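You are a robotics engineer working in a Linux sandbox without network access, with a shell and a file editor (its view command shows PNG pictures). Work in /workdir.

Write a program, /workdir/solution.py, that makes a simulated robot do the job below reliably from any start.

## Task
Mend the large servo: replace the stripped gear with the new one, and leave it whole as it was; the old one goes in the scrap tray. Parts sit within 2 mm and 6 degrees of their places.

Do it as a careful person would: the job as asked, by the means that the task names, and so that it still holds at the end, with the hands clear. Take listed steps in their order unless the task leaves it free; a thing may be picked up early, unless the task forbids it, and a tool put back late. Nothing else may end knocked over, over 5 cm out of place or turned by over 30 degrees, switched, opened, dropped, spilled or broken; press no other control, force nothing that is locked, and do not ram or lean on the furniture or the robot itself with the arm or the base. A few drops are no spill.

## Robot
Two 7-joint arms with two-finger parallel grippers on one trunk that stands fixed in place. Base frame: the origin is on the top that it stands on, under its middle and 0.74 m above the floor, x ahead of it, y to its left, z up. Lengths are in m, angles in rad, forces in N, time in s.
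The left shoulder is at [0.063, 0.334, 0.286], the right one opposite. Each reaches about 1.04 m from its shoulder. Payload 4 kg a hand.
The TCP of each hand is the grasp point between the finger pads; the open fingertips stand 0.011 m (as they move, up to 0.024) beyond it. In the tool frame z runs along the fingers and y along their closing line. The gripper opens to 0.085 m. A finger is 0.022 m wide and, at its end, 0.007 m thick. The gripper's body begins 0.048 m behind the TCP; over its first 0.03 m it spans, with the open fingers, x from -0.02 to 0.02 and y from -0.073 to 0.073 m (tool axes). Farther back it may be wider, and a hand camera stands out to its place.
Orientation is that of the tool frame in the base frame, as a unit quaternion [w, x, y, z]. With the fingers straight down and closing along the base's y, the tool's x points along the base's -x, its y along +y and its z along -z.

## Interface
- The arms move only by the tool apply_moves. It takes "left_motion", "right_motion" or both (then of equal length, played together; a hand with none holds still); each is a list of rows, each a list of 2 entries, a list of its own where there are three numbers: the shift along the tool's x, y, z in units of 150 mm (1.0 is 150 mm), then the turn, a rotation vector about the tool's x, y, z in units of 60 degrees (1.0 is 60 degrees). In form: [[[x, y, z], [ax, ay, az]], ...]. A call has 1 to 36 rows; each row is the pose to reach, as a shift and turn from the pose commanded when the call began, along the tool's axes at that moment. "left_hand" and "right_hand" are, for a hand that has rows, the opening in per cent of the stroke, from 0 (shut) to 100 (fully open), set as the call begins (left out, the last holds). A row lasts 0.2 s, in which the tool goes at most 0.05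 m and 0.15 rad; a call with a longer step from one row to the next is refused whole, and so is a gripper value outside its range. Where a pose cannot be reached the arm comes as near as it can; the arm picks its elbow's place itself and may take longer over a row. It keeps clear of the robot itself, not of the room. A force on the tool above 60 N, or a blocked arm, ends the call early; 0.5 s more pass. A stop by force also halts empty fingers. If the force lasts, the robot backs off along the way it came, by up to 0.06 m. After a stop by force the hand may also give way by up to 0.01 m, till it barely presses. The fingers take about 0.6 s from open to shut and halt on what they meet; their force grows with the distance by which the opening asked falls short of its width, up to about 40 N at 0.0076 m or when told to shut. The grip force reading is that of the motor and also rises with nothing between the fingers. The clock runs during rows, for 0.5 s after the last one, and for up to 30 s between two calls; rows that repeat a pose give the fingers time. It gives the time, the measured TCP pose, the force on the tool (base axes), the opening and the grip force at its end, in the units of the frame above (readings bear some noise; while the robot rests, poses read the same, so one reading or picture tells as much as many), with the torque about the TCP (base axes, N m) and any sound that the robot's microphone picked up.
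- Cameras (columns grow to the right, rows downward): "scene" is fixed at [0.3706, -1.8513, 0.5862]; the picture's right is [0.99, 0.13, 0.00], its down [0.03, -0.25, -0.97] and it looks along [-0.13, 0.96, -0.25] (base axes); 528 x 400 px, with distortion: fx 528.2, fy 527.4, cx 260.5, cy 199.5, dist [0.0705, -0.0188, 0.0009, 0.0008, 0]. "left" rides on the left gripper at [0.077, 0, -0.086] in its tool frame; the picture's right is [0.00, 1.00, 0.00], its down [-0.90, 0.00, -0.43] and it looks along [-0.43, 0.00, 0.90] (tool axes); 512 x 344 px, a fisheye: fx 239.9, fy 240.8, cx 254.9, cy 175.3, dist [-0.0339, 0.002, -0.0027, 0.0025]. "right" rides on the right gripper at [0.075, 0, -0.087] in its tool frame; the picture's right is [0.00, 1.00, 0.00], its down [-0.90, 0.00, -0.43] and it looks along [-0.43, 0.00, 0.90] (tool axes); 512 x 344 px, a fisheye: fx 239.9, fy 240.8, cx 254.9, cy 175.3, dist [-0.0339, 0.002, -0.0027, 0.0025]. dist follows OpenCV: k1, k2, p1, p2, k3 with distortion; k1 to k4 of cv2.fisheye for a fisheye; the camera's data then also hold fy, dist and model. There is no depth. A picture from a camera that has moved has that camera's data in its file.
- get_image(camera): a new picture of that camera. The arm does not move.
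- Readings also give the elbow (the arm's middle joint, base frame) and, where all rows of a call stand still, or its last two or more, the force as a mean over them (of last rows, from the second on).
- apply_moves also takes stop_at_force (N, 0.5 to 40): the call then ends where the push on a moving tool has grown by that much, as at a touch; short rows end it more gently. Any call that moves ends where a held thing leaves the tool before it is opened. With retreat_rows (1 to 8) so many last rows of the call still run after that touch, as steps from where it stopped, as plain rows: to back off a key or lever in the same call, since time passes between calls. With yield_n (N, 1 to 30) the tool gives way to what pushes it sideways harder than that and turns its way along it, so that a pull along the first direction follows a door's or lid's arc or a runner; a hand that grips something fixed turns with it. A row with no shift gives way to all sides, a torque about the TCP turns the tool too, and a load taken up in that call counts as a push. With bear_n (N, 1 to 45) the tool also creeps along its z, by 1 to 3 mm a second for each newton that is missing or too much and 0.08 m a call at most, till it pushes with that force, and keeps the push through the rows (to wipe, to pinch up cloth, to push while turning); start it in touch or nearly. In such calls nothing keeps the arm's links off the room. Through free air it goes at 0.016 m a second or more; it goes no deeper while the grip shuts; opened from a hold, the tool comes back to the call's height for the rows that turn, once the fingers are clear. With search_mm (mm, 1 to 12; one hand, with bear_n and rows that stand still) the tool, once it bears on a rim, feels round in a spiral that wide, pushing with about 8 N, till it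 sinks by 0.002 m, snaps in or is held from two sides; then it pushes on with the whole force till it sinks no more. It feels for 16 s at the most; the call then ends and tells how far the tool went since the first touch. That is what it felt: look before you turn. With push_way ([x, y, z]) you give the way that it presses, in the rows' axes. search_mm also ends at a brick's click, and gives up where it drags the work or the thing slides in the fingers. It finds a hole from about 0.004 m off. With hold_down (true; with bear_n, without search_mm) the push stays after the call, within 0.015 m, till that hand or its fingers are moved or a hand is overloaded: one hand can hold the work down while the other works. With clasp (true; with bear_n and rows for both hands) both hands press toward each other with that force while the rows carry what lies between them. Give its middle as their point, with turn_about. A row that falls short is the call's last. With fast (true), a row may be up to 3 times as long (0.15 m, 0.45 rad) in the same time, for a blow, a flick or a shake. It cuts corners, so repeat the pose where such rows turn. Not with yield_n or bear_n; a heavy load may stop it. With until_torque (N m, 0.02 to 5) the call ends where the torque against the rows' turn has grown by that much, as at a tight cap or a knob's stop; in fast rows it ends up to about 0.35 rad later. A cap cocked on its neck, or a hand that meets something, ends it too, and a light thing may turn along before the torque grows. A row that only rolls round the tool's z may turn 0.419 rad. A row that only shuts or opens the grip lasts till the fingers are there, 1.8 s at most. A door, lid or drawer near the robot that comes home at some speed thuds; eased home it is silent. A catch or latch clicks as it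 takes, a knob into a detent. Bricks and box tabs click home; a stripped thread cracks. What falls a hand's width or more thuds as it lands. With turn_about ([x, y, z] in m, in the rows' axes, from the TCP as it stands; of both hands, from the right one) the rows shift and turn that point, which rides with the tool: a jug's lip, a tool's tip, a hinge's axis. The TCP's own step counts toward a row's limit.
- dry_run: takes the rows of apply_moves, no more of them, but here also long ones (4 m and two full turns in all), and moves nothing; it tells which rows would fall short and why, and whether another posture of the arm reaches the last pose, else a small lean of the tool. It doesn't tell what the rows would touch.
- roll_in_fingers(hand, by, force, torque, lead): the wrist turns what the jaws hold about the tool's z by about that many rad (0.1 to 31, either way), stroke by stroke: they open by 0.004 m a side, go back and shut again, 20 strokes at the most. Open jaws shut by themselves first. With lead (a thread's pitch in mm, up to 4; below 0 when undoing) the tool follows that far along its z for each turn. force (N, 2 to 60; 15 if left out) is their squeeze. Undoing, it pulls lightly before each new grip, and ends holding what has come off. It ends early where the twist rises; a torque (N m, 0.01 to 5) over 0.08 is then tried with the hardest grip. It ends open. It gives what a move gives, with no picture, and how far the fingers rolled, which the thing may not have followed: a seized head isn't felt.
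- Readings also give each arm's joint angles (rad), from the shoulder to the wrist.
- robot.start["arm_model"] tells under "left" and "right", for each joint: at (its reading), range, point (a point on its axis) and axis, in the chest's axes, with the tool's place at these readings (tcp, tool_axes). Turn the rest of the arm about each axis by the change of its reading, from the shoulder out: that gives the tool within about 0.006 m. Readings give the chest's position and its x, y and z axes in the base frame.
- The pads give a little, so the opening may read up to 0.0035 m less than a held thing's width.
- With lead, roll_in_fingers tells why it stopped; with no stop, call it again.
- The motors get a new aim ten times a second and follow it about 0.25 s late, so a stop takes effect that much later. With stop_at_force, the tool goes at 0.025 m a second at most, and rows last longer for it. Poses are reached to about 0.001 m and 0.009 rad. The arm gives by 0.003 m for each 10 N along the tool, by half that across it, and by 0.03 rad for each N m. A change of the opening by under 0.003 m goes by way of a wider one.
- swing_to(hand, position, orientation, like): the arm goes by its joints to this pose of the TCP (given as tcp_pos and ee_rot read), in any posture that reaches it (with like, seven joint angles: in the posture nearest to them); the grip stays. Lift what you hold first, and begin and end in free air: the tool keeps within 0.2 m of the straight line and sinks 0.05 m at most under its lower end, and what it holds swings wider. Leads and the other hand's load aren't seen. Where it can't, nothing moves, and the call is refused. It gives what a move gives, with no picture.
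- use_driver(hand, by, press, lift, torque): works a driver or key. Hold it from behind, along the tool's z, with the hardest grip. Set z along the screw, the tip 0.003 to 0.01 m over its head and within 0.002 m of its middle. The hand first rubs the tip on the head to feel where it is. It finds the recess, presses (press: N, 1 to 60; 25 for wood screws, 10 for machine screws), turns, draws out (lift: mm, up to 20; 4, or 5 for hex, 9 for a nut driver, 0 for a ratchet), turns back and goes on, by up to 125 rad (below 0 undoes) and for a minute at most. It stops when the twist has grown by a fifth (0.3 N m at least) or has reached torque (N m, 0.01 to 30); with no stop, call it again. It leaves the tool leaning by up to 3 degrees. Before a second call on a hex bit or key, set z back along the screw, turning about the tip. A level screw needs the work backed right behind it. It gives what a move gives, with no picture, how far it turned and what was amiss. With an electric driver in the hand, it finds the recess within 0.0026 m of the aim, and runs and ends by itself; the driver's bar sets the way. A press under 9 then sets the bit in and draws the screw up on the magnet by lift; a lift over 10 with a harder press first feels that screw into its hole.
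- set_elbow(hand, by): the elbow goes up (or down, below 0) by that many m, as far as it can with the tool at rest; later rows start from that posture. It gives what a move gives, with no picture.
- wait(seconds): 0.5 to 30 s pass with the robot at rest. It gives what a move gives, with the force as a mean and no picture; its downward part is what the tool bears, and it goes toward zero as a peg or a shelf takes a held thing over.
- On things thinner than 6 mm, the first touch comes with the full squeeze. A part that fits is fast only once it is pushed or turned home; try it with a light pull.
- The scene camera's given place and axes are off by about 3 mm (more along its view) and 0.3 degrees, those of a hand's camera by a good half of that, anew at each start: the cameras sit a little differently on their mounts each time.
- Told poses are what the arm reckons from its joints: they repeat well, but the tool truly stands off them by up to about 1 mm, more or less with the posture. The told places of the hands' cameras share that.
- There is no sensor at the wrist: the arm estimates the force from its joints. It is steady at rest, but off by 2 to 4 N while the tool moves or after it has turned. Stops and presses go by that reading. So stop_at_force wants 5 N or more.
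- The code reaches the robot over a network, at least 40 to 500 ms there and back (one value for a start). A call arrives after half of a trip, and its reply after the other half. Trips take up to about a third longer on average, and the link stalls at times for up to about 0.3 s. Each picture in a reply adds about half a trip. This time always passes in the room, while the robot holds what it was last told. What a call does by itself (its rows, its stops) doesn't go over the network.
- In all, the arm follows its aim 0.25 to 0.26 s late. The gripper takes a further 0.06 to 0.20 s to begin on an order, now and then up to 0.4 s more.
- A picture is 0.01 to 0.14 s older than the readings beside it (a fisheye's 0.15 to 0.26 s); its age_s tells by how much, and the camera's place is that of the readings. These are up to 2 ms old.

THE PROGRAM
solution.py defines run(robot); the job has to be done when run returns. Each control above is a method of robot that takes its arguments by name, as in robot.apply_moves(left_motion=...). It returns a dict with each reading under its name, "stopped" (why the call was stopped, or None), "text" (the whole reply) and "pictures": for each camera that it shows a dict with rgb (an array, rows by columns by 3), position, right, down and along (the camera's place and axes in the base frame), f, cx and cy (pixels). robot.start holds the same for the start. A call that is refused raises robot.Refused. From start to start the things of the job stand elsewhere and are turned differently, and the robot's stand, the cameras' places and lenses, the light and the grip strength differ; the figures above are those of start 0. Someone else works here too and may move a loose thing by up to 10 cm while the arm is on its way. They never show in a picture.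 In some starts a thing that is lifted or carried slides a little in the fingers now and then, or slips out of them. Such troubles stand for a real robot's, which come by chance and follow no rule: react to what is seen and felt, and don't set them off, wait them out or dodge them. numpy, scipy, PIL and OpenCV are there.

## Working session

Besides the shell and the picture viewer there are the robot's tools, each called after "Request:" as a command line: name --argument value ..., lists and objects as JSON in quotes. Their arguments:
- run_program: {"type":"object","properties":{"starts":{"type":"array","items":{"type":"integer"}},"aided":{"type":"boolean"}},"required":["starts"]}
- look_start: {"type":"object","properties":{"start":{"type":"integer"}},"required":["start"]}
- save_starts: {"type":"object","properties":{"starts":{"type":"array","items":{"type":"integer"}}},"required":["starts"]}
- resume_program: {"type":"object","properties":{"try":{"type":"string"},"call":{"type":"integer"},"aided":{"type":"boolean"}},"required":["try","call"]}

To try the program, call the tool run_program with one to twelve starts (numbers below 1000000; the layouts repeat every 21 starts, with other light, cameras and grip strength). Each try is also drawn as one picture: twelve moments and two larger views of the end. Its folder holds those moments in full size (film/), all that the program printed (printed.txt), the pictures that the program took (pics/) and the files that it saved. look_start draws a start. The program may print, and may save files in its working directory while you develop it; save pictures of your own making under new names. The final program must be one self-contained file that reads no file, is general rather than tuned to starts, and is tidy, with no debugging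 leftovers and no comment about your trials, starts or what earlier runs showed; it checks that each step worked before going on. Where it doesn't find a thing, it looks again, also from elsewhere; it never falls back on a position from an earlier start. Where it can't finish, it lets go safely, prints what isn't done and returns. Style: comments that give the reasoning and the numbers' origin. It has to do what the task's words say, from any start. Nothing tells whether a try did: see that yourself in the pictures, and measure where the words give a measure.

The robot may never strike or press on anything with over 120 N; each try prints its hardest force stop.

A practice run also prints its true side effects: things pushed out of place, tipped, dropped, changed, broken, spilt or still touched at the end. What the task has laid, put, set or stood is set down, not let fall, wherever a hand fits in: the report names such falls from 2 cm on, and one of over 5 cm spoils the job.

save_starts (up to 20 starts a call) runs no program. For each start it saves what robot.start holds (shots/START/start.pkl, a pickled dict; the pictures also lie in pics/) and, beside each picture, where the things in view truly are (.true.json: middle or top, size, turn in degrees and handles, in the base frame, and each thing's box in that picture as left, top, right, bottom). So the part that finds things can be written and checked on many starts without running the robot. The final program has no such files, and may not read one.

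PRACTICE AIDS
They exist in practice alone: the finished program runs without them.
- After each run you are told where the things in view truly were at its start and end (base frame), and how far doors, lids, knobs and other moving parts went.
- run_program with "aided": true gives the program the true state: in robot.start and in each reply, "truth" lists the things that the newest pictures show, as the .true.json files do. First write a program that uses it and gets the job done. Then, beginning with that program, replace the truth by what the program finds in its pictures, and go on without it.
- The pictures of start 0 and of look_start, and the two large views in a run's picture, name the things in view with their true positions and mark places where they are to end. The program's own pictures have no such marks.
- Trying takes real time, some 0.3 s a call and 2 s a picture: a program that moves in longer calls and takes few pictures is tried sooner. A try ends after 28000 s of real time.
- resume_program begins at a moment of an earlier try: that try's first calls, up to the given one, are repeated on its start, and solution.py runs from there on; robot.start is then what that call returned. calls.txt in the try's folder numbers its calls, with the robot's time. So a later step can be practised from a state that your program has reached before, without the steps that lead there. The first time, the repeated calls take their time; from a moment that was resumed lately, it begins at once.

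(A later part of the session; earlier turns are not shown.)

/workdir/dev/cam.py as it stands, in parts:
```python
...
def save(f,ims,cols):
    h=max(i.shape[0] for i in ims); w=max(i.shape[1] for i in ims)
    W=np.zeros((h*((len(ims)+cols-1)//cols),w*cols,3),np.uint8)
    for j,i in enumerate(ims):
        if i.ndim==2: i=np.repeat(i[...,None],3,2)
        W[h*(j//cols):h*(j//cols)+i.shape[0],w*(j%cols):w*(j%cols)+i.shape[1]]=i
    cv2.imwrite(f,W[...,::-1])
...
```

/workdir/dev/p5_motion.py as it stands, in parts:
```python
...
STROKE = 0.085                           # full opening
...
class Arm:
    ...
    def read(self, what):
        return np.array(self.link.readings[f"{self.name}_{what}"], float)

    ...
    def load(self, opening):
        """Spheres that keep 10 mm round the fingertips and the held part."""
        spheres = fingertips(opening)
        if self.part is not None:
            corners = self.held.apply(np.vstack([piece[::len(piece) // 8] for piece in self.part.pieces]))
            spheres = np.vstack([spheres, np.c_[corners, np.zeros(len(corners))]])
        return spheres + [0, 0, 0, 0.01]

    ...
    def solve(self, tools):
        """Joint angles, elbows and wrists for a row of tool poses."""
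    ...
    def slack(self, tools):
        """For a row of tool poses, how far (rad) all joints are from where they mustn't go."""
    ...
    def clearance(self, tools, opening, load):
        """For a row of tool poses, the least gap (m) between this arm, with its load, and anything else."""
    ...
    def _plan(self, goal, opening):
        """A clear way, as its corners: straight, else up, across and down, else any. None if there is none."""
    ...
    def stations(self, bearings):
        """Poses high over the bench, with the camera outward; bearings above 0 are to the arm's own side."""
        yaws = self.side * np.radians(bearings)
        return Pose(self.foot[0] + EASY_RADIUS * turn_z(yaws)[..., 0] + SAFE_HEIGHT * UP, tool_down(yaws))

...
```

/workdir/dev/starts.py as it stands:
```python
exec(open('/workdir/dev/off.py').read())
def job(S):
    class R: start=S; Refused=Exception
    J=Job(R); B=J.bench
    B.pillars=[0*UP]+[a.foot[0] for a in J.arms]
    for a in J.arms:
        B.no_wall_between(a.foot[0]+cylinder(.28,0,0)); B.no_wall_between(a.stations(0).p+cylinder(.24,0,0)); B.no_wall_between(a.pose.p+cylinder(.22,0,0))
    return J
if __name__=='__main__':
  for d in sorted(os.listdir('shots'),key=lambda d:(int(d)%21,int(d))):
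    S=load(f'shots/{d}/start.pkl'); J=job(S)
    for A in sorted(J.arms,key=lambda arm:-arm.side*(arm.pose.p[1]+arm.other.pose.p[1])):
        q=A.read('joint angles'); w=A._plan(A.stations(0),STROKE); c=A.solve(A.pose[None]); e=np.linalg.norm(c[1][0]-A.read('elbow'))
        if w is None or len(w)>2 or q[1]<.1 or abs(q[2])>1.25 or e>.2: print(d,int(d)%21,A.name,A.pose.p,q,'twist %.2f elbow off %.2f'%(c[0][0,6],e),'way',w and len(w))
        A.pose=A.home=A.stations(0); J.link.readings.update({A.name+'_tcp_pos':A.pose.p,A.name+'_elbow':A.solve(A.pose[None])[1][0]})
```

```bash
cd /workdir && grep -n " q -" -B2 -A2 runs/020_start187/log.txt | sed 's/err.*w /w /' | cut -c1-150 | head -40; cat > dev/jit.py <<'E'
__name__='x'
exec(open('/workdir/dev/starts.py').read())
rng=np.random.default_rng(0); bad=0;N=0
for d in sorted(os.listdir('shots'),key=int):
  S0=load(f'shots/{d}/start.pkl')
  for k in range(6):
    S=dict(S0)
    for n in('left','right'):
        p=np.array(S[n+'_tcp_pos'])+rng.uniform(-.05,.05,3); p[2]=rng.uniform(.24,.39); S[n+'_tcp_pos']=p
    if np.linalg.norm((S['left_tcp_pos']-S['right_tcp_pos'])[:2])<.24: continue
    J=job(S); N+=1
    for A in sorted(J.arms,key=lambda arm:-arm.side*(arm.pose.p[1]+arm.other.pose.p[1])):
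        if A._plan(A.stations(0),STROKE) is None: bad+=1; print('NONE',d,A.name,A.pose.p,A.other.pose.p,A.slack(A.pose[None]),A.solve(A.pose[None])[0],A.clearance(A.pose[None],STROKE,A.load(STROKE))); continue
        A.pose=A.stations(0); J.link.readings.update({A.name+'_tcp_pos':A.pose.p,A.name+'_elbow':A.solve(A.pose[None])[1][0]})
print(bad,'of',N)
E
timeout 500 python3 dev/jit.py | tail -20; python3 -c "
from PIL import Image, ImageDraw
ns=(156,165,168,171,177,181,196,199,211)
W=Image.new('RGB',(512*3,344*3))
for i,n in enumerate(ns):
    im=Image.open(f'runs/025_start2134/pics/{n}_right.png'); ImageDraw.Draw(im).text((5,5),str(n),fill='yellow'); W.paste(im,((i%3)*512,(i//3)*344))
W.save('dev/chk_2134.png')"
```

```text
1-[0 0s] STEP find_servo cpu 0
2:[1 4s]     l follow<travel<survey 14 [389.9 316.4 340.5] yaw -75.0 tilt 179.6 w 85.0 elb 40 q -0.12 1.76 0.12 1.40 1.16
3:[2 6s]     l follow<travel<survey 12 [419.7 330.  319.6] yaw 0.2 tilt 180.0 w 85.0 elb 50 q -0.19 2.12 0.17 1.34 -0.15
4-[3 10s]     r follow<travel<survey 14 [ 439.1 -196.4  330.2] yaw 74.9 tilt 179.7 w 85.0 elb 27 q 0.23 0.44 -0.10 1.40 1.08
5-[4 13s]     r follow<travel<survey 12 [ 420.4 -330.2  320.2] yaw -0.1 tilt 179.7 w 85.0 elb 28 q 0.14 0.67 -0.09 1.34 0.12
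--
7-[6 13s]   look 1 right
8-[7 16s]     r follow<travel<go_home 7 [ 371.8 -510.1  320. ] yaw -29.8 tilt 179.9 w 85.0 elb 48 q 0.16 0.94 -0.13 1.35 0.18
9:[8 19s]     l follow<travel<survey 11 [266.5  35.2 320.2] yaw -55.0 tilt 180.0 w 85.0 elb 94 q -0.28 1.84 0.28 1.37 -0.28
10-[9 20s]    set_elbow [3.032, -0.284, 1.838, 1.705, 0.279, 1.367, -0.281] [0.2667, 0.0354, 0.3202] []
11-[10 20s]   look 2 right
12-[11 20s]   look 3 left
13:[12 25s]     l follow<travel<go_home 14 [367.  518.6 320.2] yaw 31.8 tilt 179.9 w 85.0 elb 32 q -0.16 2.30 0.12 1.34 -0.09
14:[13 28s]     l follow<travel<go_home 9 [152.8 677.9 319.6] yaw 75.0 tilt 180.0 w 85.0 elb 11 q -0.13 2.62 0.07 1.33 -0.02
15-[14 32s]     r follow<travel<survey 16 [265.4 -35.2 320.1] yaw 55.1 tilt 179.9 w 85.0 elb 4 q 0.12 0.21 -0.02 1.33 0.03
16-[15 32s]   look 4 left
NONE 0 left [ 0.55 -0.08  0.24] [ 0.42 -0.33  0.32] [0.31] [[0.7  0.9  0.   0.66 0.   1.58 2.45]] [-0.05]
NONE 6 left [ 0.46 -0.1   0.25] [ 0.42 -0.33  0.32] [0.43] [[0.82 0.72 0.   0.98 0.   1.44 2.32]] [-0.04]
NONE 6 left [ 0.46 -0.06  0.25] [ 0.42 -0.33  0.32] [0.38] [[0.77 0.64 0.   1.12 0.   1.38 2.37]] [-0.04]
NONE 4200 left [ 0.52 -0.1   0.26] [ 0.42 -0.33  0.32] [0.34] [[ 0.75  0.85  0.    0.69 -0.    1.6   2.39]] [-0.03]
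NONE 4202 left [0.14 0.62 0.29] [0.32 0.06 0.37] [-0.03] [[-1.32  0.01  0.    1.92  0.    1.21 -1.82]] [-0.]
NONE 4202 left [0.13 0.63 0.26] [0.33 0.04 0.24] [0.02] [[-1.36  0.06  0.    1.95  0.    1.13 -1.79]] [-0.03]
NONE 4202 left [0.12 0.71 0.25] [0.38 0.06 0.35] [0.21] [[-1.4   0.25  0.    1.78  0.    1.12 -1.74]] [-0.04]
NONE 4206 right [ 0.32 -0.46  0.25] [0.48 0.01 0.3 ] [0.01] [[-0.47  0.05  0.    2.02 -0.    1.08 -2.67]] [-0.04]
NONE 4223 left [0.19 0.64 0.25] [ 0.38 -0.02  0.35] [0.09] [[-1.18  0.13  0.    1.91  0.    1.11 -1.96]] [-0.04]
NONE 4244 left [0.12 0.65 0.31] [0.38 0.08 0.25] [0.01] [[-1.37  0.05  0.    1.8   0.    1.3  -1.77]] [0.02]
10 of 387
```

View /workdir/dev/chk_2134.png

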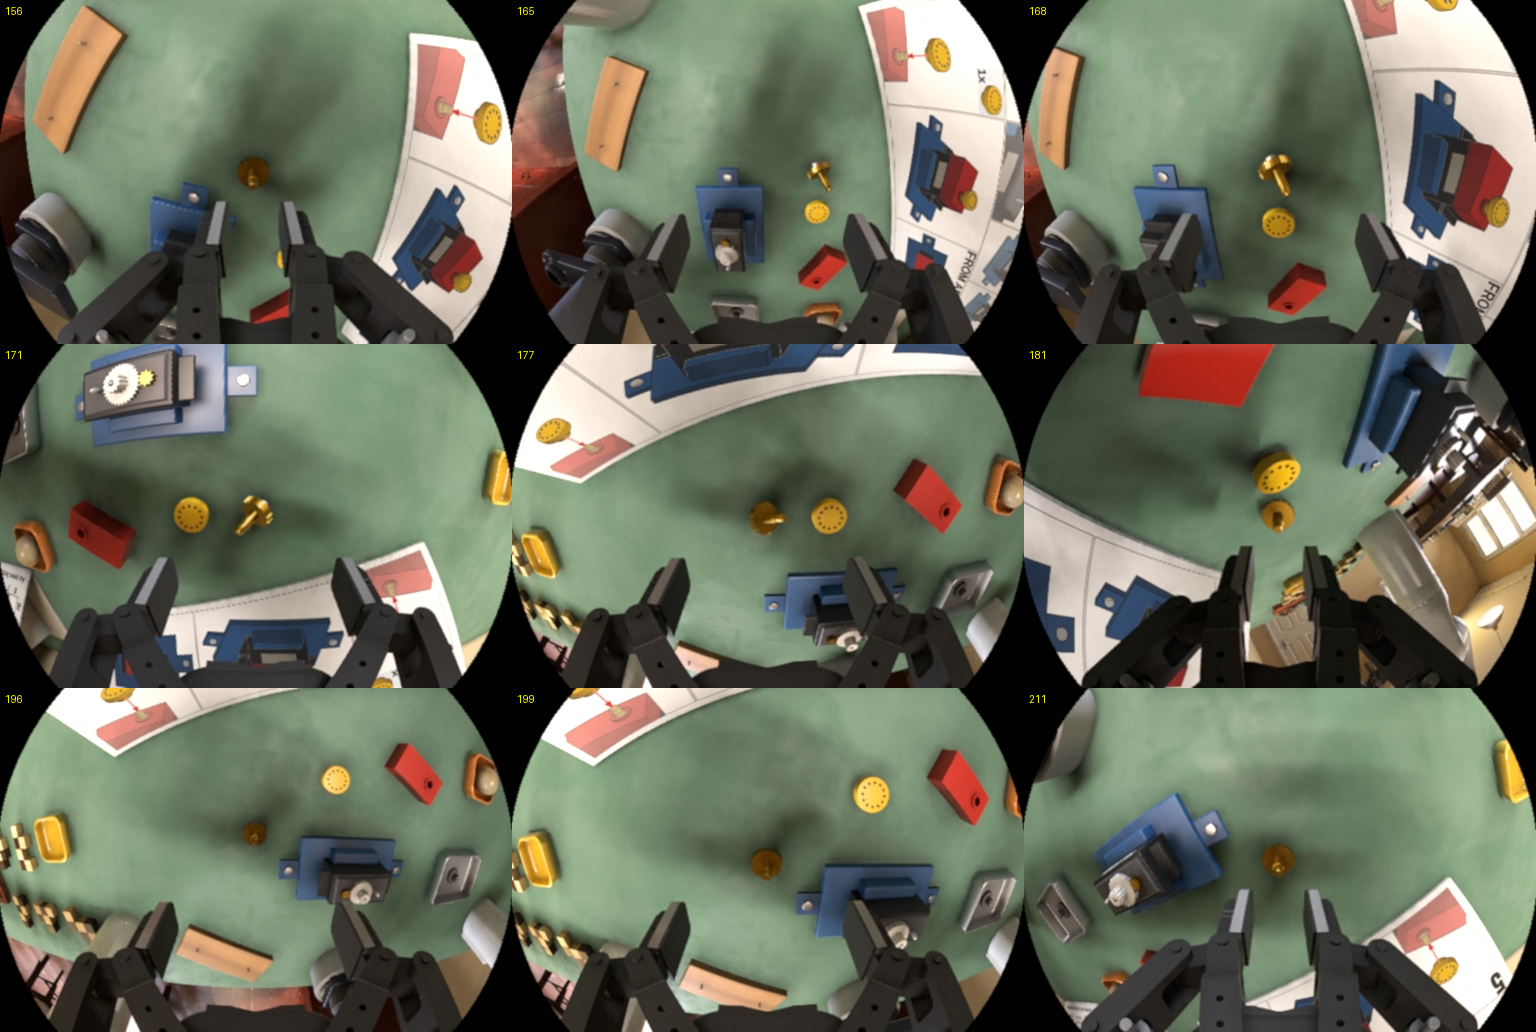

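```bash
cd /workdir && wc -l dev/p*.py && cat dev/mk.sh
```

```text
  125 dev/p1_geom.py
  105 dev/p2_parts.py
  264 dev/p3_vision.py
   98 dev/p4_bench.py
  455 dev/p5_motion.py
  278 dev/p6_scout.py
  461 dev/p7_job.py
 1786 total
#!/bin/bash
cd /workdir
python3 - "$@" <<'P'
import sys,glob
fs=sorted(glob.glob('dev/p[0-9]_*.py'))+sys.argv[1:]
open('solution.py','w').write('\n\n\n'.join(open(f).read().strip('\n') for f in fs)+'\n')
P
python3 -c "import ast;ast.parse(open('/workdir/solution.py').read())"
```

```bash
cd /workdir && cat dev/p5_motion.py
```

```text
# ======================================================================
# The arms
# ======================================================================

STROKE = 0.085                           # full opening
ROW_SHIFT, ROW_TURN = 0.150, np.pi / 3   # the units of a row
MOST_ROWS = 36
CAMERA_IN_TOOL = np.array([0.076, 0.0, -0.087])
SAFE_HEIGHT = TALLEST + 0.05             # with the TCP this high the hand clears everything
EASY_RADIUS = 0.36                       # from its foot; the upper arm then leans outward at that height
# Every part is taken and put straight from this far above: the cover's skirt then clears the
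# shaft by 13 mm, and the camera sees the part past the fingertips.
LIFT = 0.05

# The trunk as capsules (end, end, radius), measured in the scene camera's pictures:
# its foot, the two long edges of the plate on it, and the mast that leans backward.
TRUNK = [((0.0, 0.0, 0.0), (0.0, 0.0, 0.045), 0.052),
         ((-0.11, 0.012, 0.093), (0.061, 0.012, 0.093), 0.016),
         ((-0.11, -0.012, 0.093), (0.061, -0.012, 0.093), 0.016),
         ((0.0, 0.0, 0.1), (-0.175, 0.0, 0.8), 0.02)]
SELF_MARGIN = 0.008                      # the arm model is good to 0.006 m


class Trouble(Exception):
    """A step didn't work; it can be tried again after a new look."""


class Missing(Trouble):
    """A thing wasn't found, though it was looked for from many places."""


class Link:
    """The robot's controls. It keeps the newest readings and counts what the microphone hears:
    the cover and the wheel pop as they come loose, and snap as they become fast."""

    def __init__(self, robot):
        self.robot, self.readings = robot, dict(robot.start)
        self.pops = self.snaps = 0

    def call(self, control, **arguments):
        try:
            reply = getattr(self.robot, control)(**arguments)
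        except self.robot.Refused as refusal:
            raise Trouble(f"{control} was refused ({refusal})")
        self.readings.update(reply)
        heard = "".join(line for line in reply["text"].split("\n") if line.startswith("heard"))
        self.pops += heard.count("pop")
        self.snaps += heard.count("snap")
        return reply


def finger_reach(opening):
    """How far the fingertips stand beyond the TCP: they swing on 57 mm links, from
    0.011 m when open to 0.024 m when nearly shut."""
    return min(0.024, np.sqrt(0.05715 ** 2 - (opening / 2 - 0.0049) ** 2) - 0.032)


def hand_spheres(opening):
    """Spheres (x, y, z, radius; tool frame) that cover the hand above its fingertips."""
    half, tip = opening / 2, finger_reach(opening)
    spheres = [(0, 0, -0.075, 0.024), (0, 0, -0.135, 0.042),           # palm, body
               (0, 0, -0.18, 0.042), (0, 0, -0.225, 0.042), (0, 0, -0.27, 0.05),
               (0.083, 0, -0.098, 0.02), (0.055, 0, -0.115, 0.013),    # camera on its stalk
               (-0.04, 0, -0.103, 0.024)]                              # cable box
    for side in (-1, 1):
        spheres += [(0, side * (half + 0.005), tip - 0.036, 0.013),    # finger
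                    (0, side * (half + 0.014), tip - 0.06, 0.02),      # knuckles
                    (0, side * 0.048, -0.07, 0.024),
                    (0.058, side * 0.026, -0.15, 0.024)]               # the wrist's sensor bar
    return np.array(spheres)


def fingertips(opening):
    """Spheres in the four corners of the fingertips."""
    half = opening / 2 + 0.0035
    return np.array(list(itertools.product((-0.008, 0.008), (-half, half), [finger_reach(opening) - 0.003], [0.003])))


def finger_pads(opening):
    """Spheres along the pads' edges. Their backs thicken from 7 mm at the end to 16 mm at 40 mm from it."""
    return np.array([(x, side * (opening / 2 + radius), finger_reach(opening) - back, radius)
                     for back, radius in ((0.011, 0.0045), (0.02, 0.006)) for x in (-0.006, 0.006) for side in (-1, 1)])


def likeness_of_poses(tools, pose):
    """1 for the same pose, falling to 0 at 5 cm or about 45 degrees from it."""
    return (ramp(np.linalg.norm(tools.p - pose.p, axis=1), 0.05, 0)
            * ramp(np.linalg.norm(tools.R - pose.R, axis=(1, 2)), 1.1, 0))


def roundabout_way(a, b, clear):
    """Grow a tree of clear ways from each of two states (see Arm._state) till they meet."""
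    def nearest(ways, state):
        gaps = np.linalg.norm(([way[-1] for way in ways] - state) * [1, 1, 1, 0.1, 0.2, 0.2], axis=1)
        return ways[np.argmin(gaps)], gaps.min()

    chance, trees = np.random.default_rng(0), ([[a]], [[b]])
    for own, other in [trees, trees[::-1]] * 400:
        aim = a + chance.random(6) * (b - a) + chance.normal(0, [0, 0.15, 0, 0.6, 0.15, 0.15])
        aim[[0, 2]] = chance.uniform([0.2, min(a[2], b[2], 0.2)], [0.6, SAFE_HEIGHT + 0.04])
        way, gap = nearest(own, aim)
        way = way + [way[-1] + (aim - way[-1]) * min(1, chance.uniform(0.03, 0.12) / gap)]
        if clear(way[-2:]):
            own.append(way)
            rest, _ = nearest(other, way[-1])
            if clear([way[-1], rest[-1]]):
                way = way + rest[::-1] if own is trees[0] else rest + way[::-1]
                for corner in range(len(way) - 2, 0, -1):
                    if clear([way[corner - 1], way[corner + 1]]):
                        del way[corner]
                return way
    return None


class Arm:
    """One arm, always worked with its elbow up in the plane through base and wrist."""

    def __init__(self, link, name, bench):
        self.link, self.name, self.bench = link, name, bench
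        self.other = None
        self.pose = self.measured        # the commanded pose, from which rows count
        self.hover = None                # where it came down from
        self.home = None                 # where it waits while the other arm moves
        self.part, self.held = None, None    # what it holds, and that part's pose in the tool frame
        self.sure = False                # whether that pose can be trusted
        self.choice, self.shunned = None, []     # the pose last chosen, and those that led to trouble
        self.mount = np.zeros(3)         # correction of the camera's told place
        model = link.readings["arm_model"][name]
        joints = np.array(model["point"]) + link.readings["chest position"]
        self.limits = np.array(model["range"])
        self.side = -model["axis"][0][2]         # +1 left, -1 right: they mirror each other
        self.shoulder = np.array([joints[0, 0], joints[0, 1], joints[1, 2]])
        self.foot = (self.shoulder * [1, 1, 0], self.shoulder, 0.05)
        self.upper = np.linalg.norm(joints[3] - joints[1])
        self.fore = np.linalg.norm(joints[5] - joints[3])
        self.hand = np.linalg.norm(np.subtract(model["tcp"], model["point"][5]))

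    # ---- readings

    def read(self, what):
        return np.array(self.link.readings[f"{self.name}_{what}"], float)

    @property
    def measured(self):
        return Pose(self.read("tcp_pos"), Rotation.from_quat(np.roll(self.read("ee_rot"), -1)).as_matrix())

    @property
    def width(self):
        return float(np.clip(self.read("grip_width"), 0, STROKE))

    def capsules(self):
        """This arm as the other one's obstacle: at home, where it will be when that one moves."""
        tool, elbow = self.measured, self.read("elbow")
        if self.home is not None and self.pose is not self.home:
            tool, elbow = self.home, self.solve(self.home[None])[1][0]
        wrist = tool.p - self.hand * tool.axis
        return [(self.foot[0], self.shoulder, 0.056), (self.shoulder, elbow, 0.06), (elbow, wrist, 0.06),
                (wrist, tool.p - 0.08 * tool.axis, 0.1)]

    def load(self, opening):
        """Spheres that keep 10 mm round the fingertips and the held part."""
        spheres = fingertips(opening)
        if self.part is not None:
            corners = self.held.apply(np.vstack([piece[::len(piece) // 8] for piece in self.part.pieces]))
            spheres = np.vstack([spheres, np.c_[corners, np.zeros(len(corners))]])
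        return spheres + [0, 0, 0, 0.01]

    # ---- what can be reached, and without touching anything

    def solve(self, tools):
        """Joint angles, elbows and wrists for a row of tool poses."""
        wrist = tools.p - self.hand * tools.axis
        to = wrist - self.shoulder
        bearing = np.arctan2(to[:, 1], to[:, 0])
        cosine = ((to ** 2).sum(1) - self.upper ** 2 - self.fore ** 2) / (2 * self.upper * self.fore)
        bend = np.arccos(np.clip(cosine, -1, 1))
        pitch = (np.arctan2(np.hypot(to[:, 0], to[:, 1]), to[:, 2])
                 - np.arctan2(self.fore * np.sin(bend), self.upper + self.fore * np.cos(bend)))
        elbow = self.shoulder + self.upper * (turn_z(bearing) @ turn_y(pitch))[:, :, 2]
        # What is left for the wrist is a z-y-z turn; its last joint reads 0 with the camera outward.
        rest = (turn_z(bearing) @ turn_y(pitch + bend)).transpose(0, 2, 1) @ tools.R @ turn_z(np.pi)
        roll = np.arctan2(rest[:, 1, 2], rest[:, 0, 2])
        rest = turn_z(-roll) @ rest
        nod, twist = np.arctan2(rest[:, 0, 2], rest[:, 2, 2]), np.arctan2(rest[:, 1, 0], rest[:, 1, 1])
        angles = np.stack([-self.side * bearing, pitch, 0 * bend, bend, self.side * roll, nod, self.side * twist], 1)
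        return angles, elbow, wrist

    def slack(self, tools):
        """For a row of tool poses, how far (rad) all joints are from where they mustn't go."""
        angles = self.solve(tools)[0]
        # The elbow wanders a little by itself, so the rolling joints keep more in reserve.
        reserve = np.array([0.3, 0.1, 0.0, 0.025, 0.3, 0.1, 0.3])
        to_ends = np.minimum(angles - self.limits[:, 0], self.limits[:, 1] - angles) - reserve
        # Where two joints line up (an upright upper arm, a stretched elbow, a straight wrist)
        # the arm may come out in another posture, so it keeps to one side of those places.
        _, pitch, _, bend, roll, nod, _ = angles.T
        wrist = np.maximum(nod * np.cos(roll) - 0.08, np.minimum(nod * np.abs(np.sin(roll)) - 0.5, 2 - np.abs(roll)))
        return np.c_[to_ends, pitch - 0.04, bend - 0.3, wrist].min(1)

    def clearance(self, tools, opening, load):
        """For a row of tool poses, the least gap (m) between this arm, with its load, and anything else."""
        _, elbow, wrist = self.solve(tools)
        spheres = np.vstack([hand_spheres(opening), load])
        hand = tools[:, None].apply(spheres[:, :3])
        share = np.linspace(0, 1, 7)[None, :, None]
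        forearm = wrist[:, None] + share * (elbow - wrist)[:, None]
        upper_arm = elbow[:, None] + share[:, :4] * (self.shoulder - elbow)[:, None]
        centres, radii = np.concatenate([hand, forearm, upper_arm], 1), np.r_[spheres[:, 3], np.full(11, 0.052)]
        gaps = [distance_to_segment(centres, a, b) - radii - radius for a, b, radius in TRUNK + self.other.capsules()]
        gaps.append(distance_to_segment(hand, *self.foot[:2]) - spheres[:, 3] - 0.055)
        return np.minimum(np.hstack(gaps).min(1) - SELF_MARGIN, self.bench.headroom(centres, radii).min(1))

    def room(self, tools, opening, load=np.zeros((0, 4))):
        """The clearance, or -1 where a pose can't be reached."""
        return np.where(self.slack(tools) > 0, self.clearance(tools, opening, load), -1.0)

    def effort(self, tools, opening, way=UP, tips_fit=False):
        """How awkward it is to come to each of these poses from LIFT along the way; inf where it can't be done.

        tips_fit: the fingertips' room is known otherwise (the models are too coarse within the servo or the tray).
        """
        room = np.min([self.room(tools.shifted(back * way), opening) for back in (0, LIFT / 2, LIFT)], 0)
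        tips = np.vstack([fingertips(opening), finger_pads(opening)])
        free = tips_fit | (self.bench.headroom(tools[:, None].apply(tips[:, :3]), tips[:, 3]).min(1) > 0)
        angles = self.solve(tools)[0]
        cost = (4 * (np.pi - tools.tilt) + 2 * ramp(room, 0.015, 0) + ramp(np.abs(angles[:, 6]), 1.6, 2.8)
                + ramp(angles[:, 3], self.limits[3, 1] - 0.12, self.limits[3, 1]))
        if not tips_fit:
            # The map is blank close round a part, so each corner of the fingertips prefers to have
            # bare bench all round it. That turns the closing line along whatever the part lies against.
            corners = box(0.022, opening + 0.007, 0, finger_reach(opening) - 0.003)[1::2]
            across = np.linspace(-CELL, CELL, 5)
            beside = tools[:, None, None].apply(corners[:, None] + list(itertools.product(across, across, [0])))
            cost += 8 * (self.bench.carved[cells_under(beside)] > beside[..., 2]).mean(2).max(1)
        return np.where(free & (room > 0), cost, np.inf)

    def distance(self, tools):
        """How far these poses are from the present one, in m; a radian of twist counts as 0.1 m."""
        twist = self.solve(tools)[0][:, 6] - self.solve(self.pose[None])[0][0, 6]
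        return np.linalg.norm(tools.p - self.pose.p, axis=1) + 0.1 * np.abs(twist)

    # ---- ways through free air

    def _state(self, pose, near=0.0):
        """A pose as (radius, arc round the arm's foot, z, twist, tilt about x, tilt about y).

        A straight line in these numbers swings round the foot. The twist counts from the arm's
        own bearing, so it never winds the wrist past its end either.
        """
        tilt = tip_over(-pose.axis)
        level = Pose(pose.p, turn(-tilt) @ pose.R)
        x, y, z = pose.p - self.foot[0]
        to = pose.p - self.hand * pose.axis - self.shoulder
        twist = near + wrap(level.yaw - np.arctan2(to[1], to[0]) - near)
        return np.r_[np.hypot(x, y), EASY_RADIUS * np.arctan2(y, x), z, twist, tilt[:2]]

    def _poses(self, states):
        radius, arc, z, twist = states[:, :4].T
        places = Pose(self.foot[0], turn_z(arc / EASY_RADIUS)).apply(np.c_[radius, 0 * z, z])
        tilt = turn(np.c_[states[:, 4:], 0 * z])
        to = places + self.hand * tilt[:, :, 2] - self.shoulder
        return Pose(places, tilt @ turn_z(twist + np.arctan2(to[:, 1], to[:, 0])) @ FINGERS_DOWN)

    def _along(self, corners, shift, angle):
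        """Poses along straight lines between states, in steps of this shift and angle at most."""
        states = [corners[0]]
        for a, b in zip(corners, corners[1:]):
            eighths = self._poses(np.linspace(a, b, 9))
            length = 8 * np.linalg.norm(np.diff(eighths.p, axis=0), axis=1).max()
            swing = 8 * np.linalg.norm(turn_of(eighths.R[1:] @ eighths.R[:-1].transpose(0, 2, 1)), axis=1).max()
            count = int(np.ceil(round(max(length / shift, swing / angle), 3)))
            states.extend(np.linspace(a, b, count + 1)[1:])
        return self._poses(np.array(states[1:] or states))

    def _plan(self, goal, opening):
        """A clear way, as its corners: straight, else up, across and down, else any. None if there is none."""
        a, b = self._state(self.pose, -self.side * self.read("joint angles")[6]), self._state(goal)
        load = self.load(opening)
        ends = [(end, self.clearance(end[None], opening, load)[0] - 0.002) for end in (self.pose, goal)]
        first_slack = min(self.slack(self.pose[None])[0] - 0.01, 0)
        if abs(a[3]) > np.pi:            # with its elbow aside, the arm may start with over half a turn to unwind
            first_slack = min(first_slack, self.slack(self._poses(np.r_[a[:3], np.pi, a[4:]][None]))[0] - 0.01)

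        def clear(way):
            """Where an end itself is tight, the way may be as tight straight over it; and
            within 3 cm of it, it may use up as much of the load's margin."""
            tools, need = self._along(way, 0.012, 0.12), 0.0
            for end, gap in ends:
                near = np.linalg.norm(tools.p - end.p, axis=1) < 0.03
                need = np.minimum(need, np.where(apart(tools, end) < 0.005, gap, near * max(gap, -0.01)))
            return ((self.slack(tools) >= first_slack * (apart(tools, self.pose) < 0.15)).all()
                    and (self.clearance(tools, opening, load) >= need).all())

        heights = max(a[2], b[2]) + np.array([0, 0.03, 0.07, 0.12])
        ways = [[a, b]] + [[a, np.r_[a[:2], z, a[3:]], np.r_[b[:2], z, b[3:]], b] for z in heights]
        return next(filter(clear, ways), None) or roundabout_way(a, b, clear)

    # ---- moving

    def _rows(self, poses):
        steps = [self.pose.inverse() * pose for pose in poses]
        return [[(step.p / ROW_SHIFT).tolist(), (turn_of(step.R) / ROW_TURN).tolist()] for step in steps]

    def _play(self, poses, opening=None, **options):
        """One call of apply_moves through these poses. Gives the reason if something stopped it."""
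        options[f"{self.name}_motion"] = self._rows(poses)
        if opening is not None:
            options[f"{self.name}_hand"] = float(np.clip(100 * opening / STROKE, 0, 100))
        reply = self.link.call("apply_moves", **options)
        stop = reply["stopped"] or ""
        short = "out of reach" in reply["text"]
        if "on the row's line" in stop:
            way = unit(poses[-1].p - self.pose.p)
            self.pose = Pose(self.pose.p + way * (way @ (self.measured.p - self.pose.p)), poses[-1].R)
        else:
            self.pose = self.measured if stop or short else poses[-1]
        # The thinnest things ever held are a gear's disc and the shaft's tip, at 6 mm; a bare pin has 3 mm.
        if self.part is not None and self.width < 0.0045:
            part, self.part = self.part, None
            part.last_pose = self.measured * self.held
            raise Trouble(f"the {part.name} slipped out of the fingers")
        if short:
            raise Trouble("the arm fell short of a pose")
        return stop

    def _follow(self, poses, opening=None):
        if stop := self._play(poses, opening):
            raise Trouble(f"a move was cut short ({stop})")

    def _mind_elbow(self):
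        """On a long way the elbow drifts aside, where it could meet a wall."""
        if np.linalg.norm(self.read("elbow") - self.solve(self.pose[None])[1][0]) > 0.09:
            self.link.call("set_elbow", hand=self.name, by=0.2)

    def _line(self, goal, step):
        shift, swing = goal.p - self.pose.p, turn_of(goal.R @ self.pose.R.T)
        count = int(np.clip(np.ceil(max(np.linalg.norm(shift) / step, np.linalg.norm(swing) / 0.1)), 1, MOST_ROWS))
        return [Pose(self.pose.p + shift * k / count, turn(swing * k / count) @ self.pose.R)
                for k in range(1, count + 1)]

    def slide(self, goal, step=0.012):
        """A straight move, with step metres a row."""
        self._follow(self._line(goal, step))

    def feel(self, depth, force=6.0, step=0.002, way=UP):
        """Go this far down the way, or till a touch. True if it touched."""
        return bool(self._play(self._line(self.pose.shifted(-depth * way), step), stop_at_force=force))

    def search(self):
        """Feel round for the hole, pressing downward."""
        if not self._play([self.pose] * 5, bear_n=10, search_mm=4, push_way=(self.pose.R.T @ -UP).tolist()):
            self.pose = self.measured.raised(-0.003)     # it still presses, and gives 3 mm for these 10 N

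    def set_fingers(self, opening):
        self._follow([self.pose] * 3, opening)

    def travel(self, goal, opening=None):
        """Go through free air, once the other arm is at home. False if there is no clear way."""
        way = self._plan(goal, max(self.width, opening or 0.0))
        if way is None:
            return False
        if goal is not self.home:
            self.other.go_home()
        # A part is carried at 0.1 m/s, an empty hand goes at nearly the rows' limit.
        # Two still rows let it settle, as a picture may be a quarter of a second old.
        self.hover = None
        poses = list(self._along(way, 0.04 if self.part is None else 0.02, 0.135))
        opening = opening if abs((opening or 0) - self.width) > 0.003 else None
        while len(poses) > 15:
            self._follow(poses[:11], opening)
            self._mind_elbow()
            poses, opening = poses[11:], None
        self._follow(poses + [goal] * 2, opening)
        # An earlier stop may have left the commanded pose some mm from where the tool came to rest.
        # In free air, where poses are reached to 1 mm and 0.009 rad, that shows and is put right.
        miss = goal.inverse() * self.measured
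        if np.linalg.norm(miss.p) > 0.0013 or np.linalg.norm(turn_of(miss.R)) > 0.015:
            self.pose = self.measured
            self._follow([goal] * 2)
        self._mind_elbow()
        self.hover = goal
        return True

    def back_off(self):
        """Go back up to where the last travel ended."""
        if self.hover is None or self.pose is self.hover:
            return
        if self.part is not None and self.part.snaps and self.pose.p[2] > DECK:
            # The shaft comes along with the wheel for 5 mm, till its gear meets the cover. A jerk
            # there would loosen the cover too, so what snaps is drawn off at 4 mm/s.
            self.slide(self.pose.raised(0.011), 0.0008)
        self.slide(self.hover, 0.012 if self.part is None else 0.005)
        self.hover = None

    def refuses(self, pose):
        """Close by its own body, the robot knows better than the model what it can't reach."""
        reply = self.link.call("dry_run", **{f"{self.name}_motion": self._rows([pose])})
        return "no clear posture reaches" in reply["text"]

    def travel_to_best(self, tools, costs, opening=None, onward=None):
        """Go to the cheapest of these poses that there is a way to, and from which the
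        onward pose can be reached. Gives its index, or None."""
        costs = costs + 2 * self.distance(tools) + self.dislike(tools)
        patience = 40
        while patience > 0 and np.isfinite(costs.min()):
            index = np.argmin(costs)
            self.choice = tools[index]
            self.other.go_home()
            if onward is not None and self.refuses(onward[index]):
                patience -= 1
            elif self.travel(tools[index], opening):
                return index
            else:
                patience -= 8            # a search for a way that isn't there takes seconds
            costs += 2 * likeness_of_poses(tools, tools[index])
            costs[index] = np.inf
        return None

    def dislike(self, tools):
        return sum(4 * likeness_of_poses(tools, pose) for pose in self.shunned)

    def shun_last_choice(self):
        """After trouble, so that the same thing isn't simply done again."""
        if self.choice is not None:
            self.shunned.append(self.choice)
        self.choice = None

    def stations(self, bearings):
        """Poses high over the bench, with the camera outward; bearings above 0 are to the arm's own side."""
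        yaws = self.side * np.radians(bearings)
        return Pose(self.foot[0] + EASY_RADIUS * turn_z(yaws)[..., 0] + SAFE_HEIGHT * UP, tool_down(yaws))

    def take_station(self):
        """From wherever it starts to the station straight ahead, in the posture that solve() assumes."""
        station = self.stations(0)
        if self.travel(station, STROKE) and self.read("joint angles")[1] < 0:
            # The shoulder is flipped over, which costs reach and which no rows undo.
            # A swing by the joints does; it may sink by 0.05 m.
            high = station.raised(0.04)
            self.slide(high)
            with contextlib.suppress(Trouble):       # refused: it works on with the reach that it has
                self.link.call("swing_to", hand=self.name, position=high.p.tolist(),
                               orientation=self.read("ee_rot").tolist(), like=self.solve(high[None])[0][0].tolist())
                self.pose = self.measured
            self.travel(station)

    def choose_home(self):
        """As far round to its own side as the room has been seen to be free, with 3 cm to spare."""
        stations = self.stations(np.arange(75, -1, -15))
        roomy = self.room(stations, STROKE, hand_spheres(STROKE)[:8] + [0, 0, 0, 0.03]) > 0
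        self.home = stations[np.argmax(roomy)] if roomy.any() else self.pose

    def go_home(self):
        if self.home is not None and self.pose is not self.home and not self.travel(self.home):
            raise Trouble(f"the {self.name} arm finds no way out")
```

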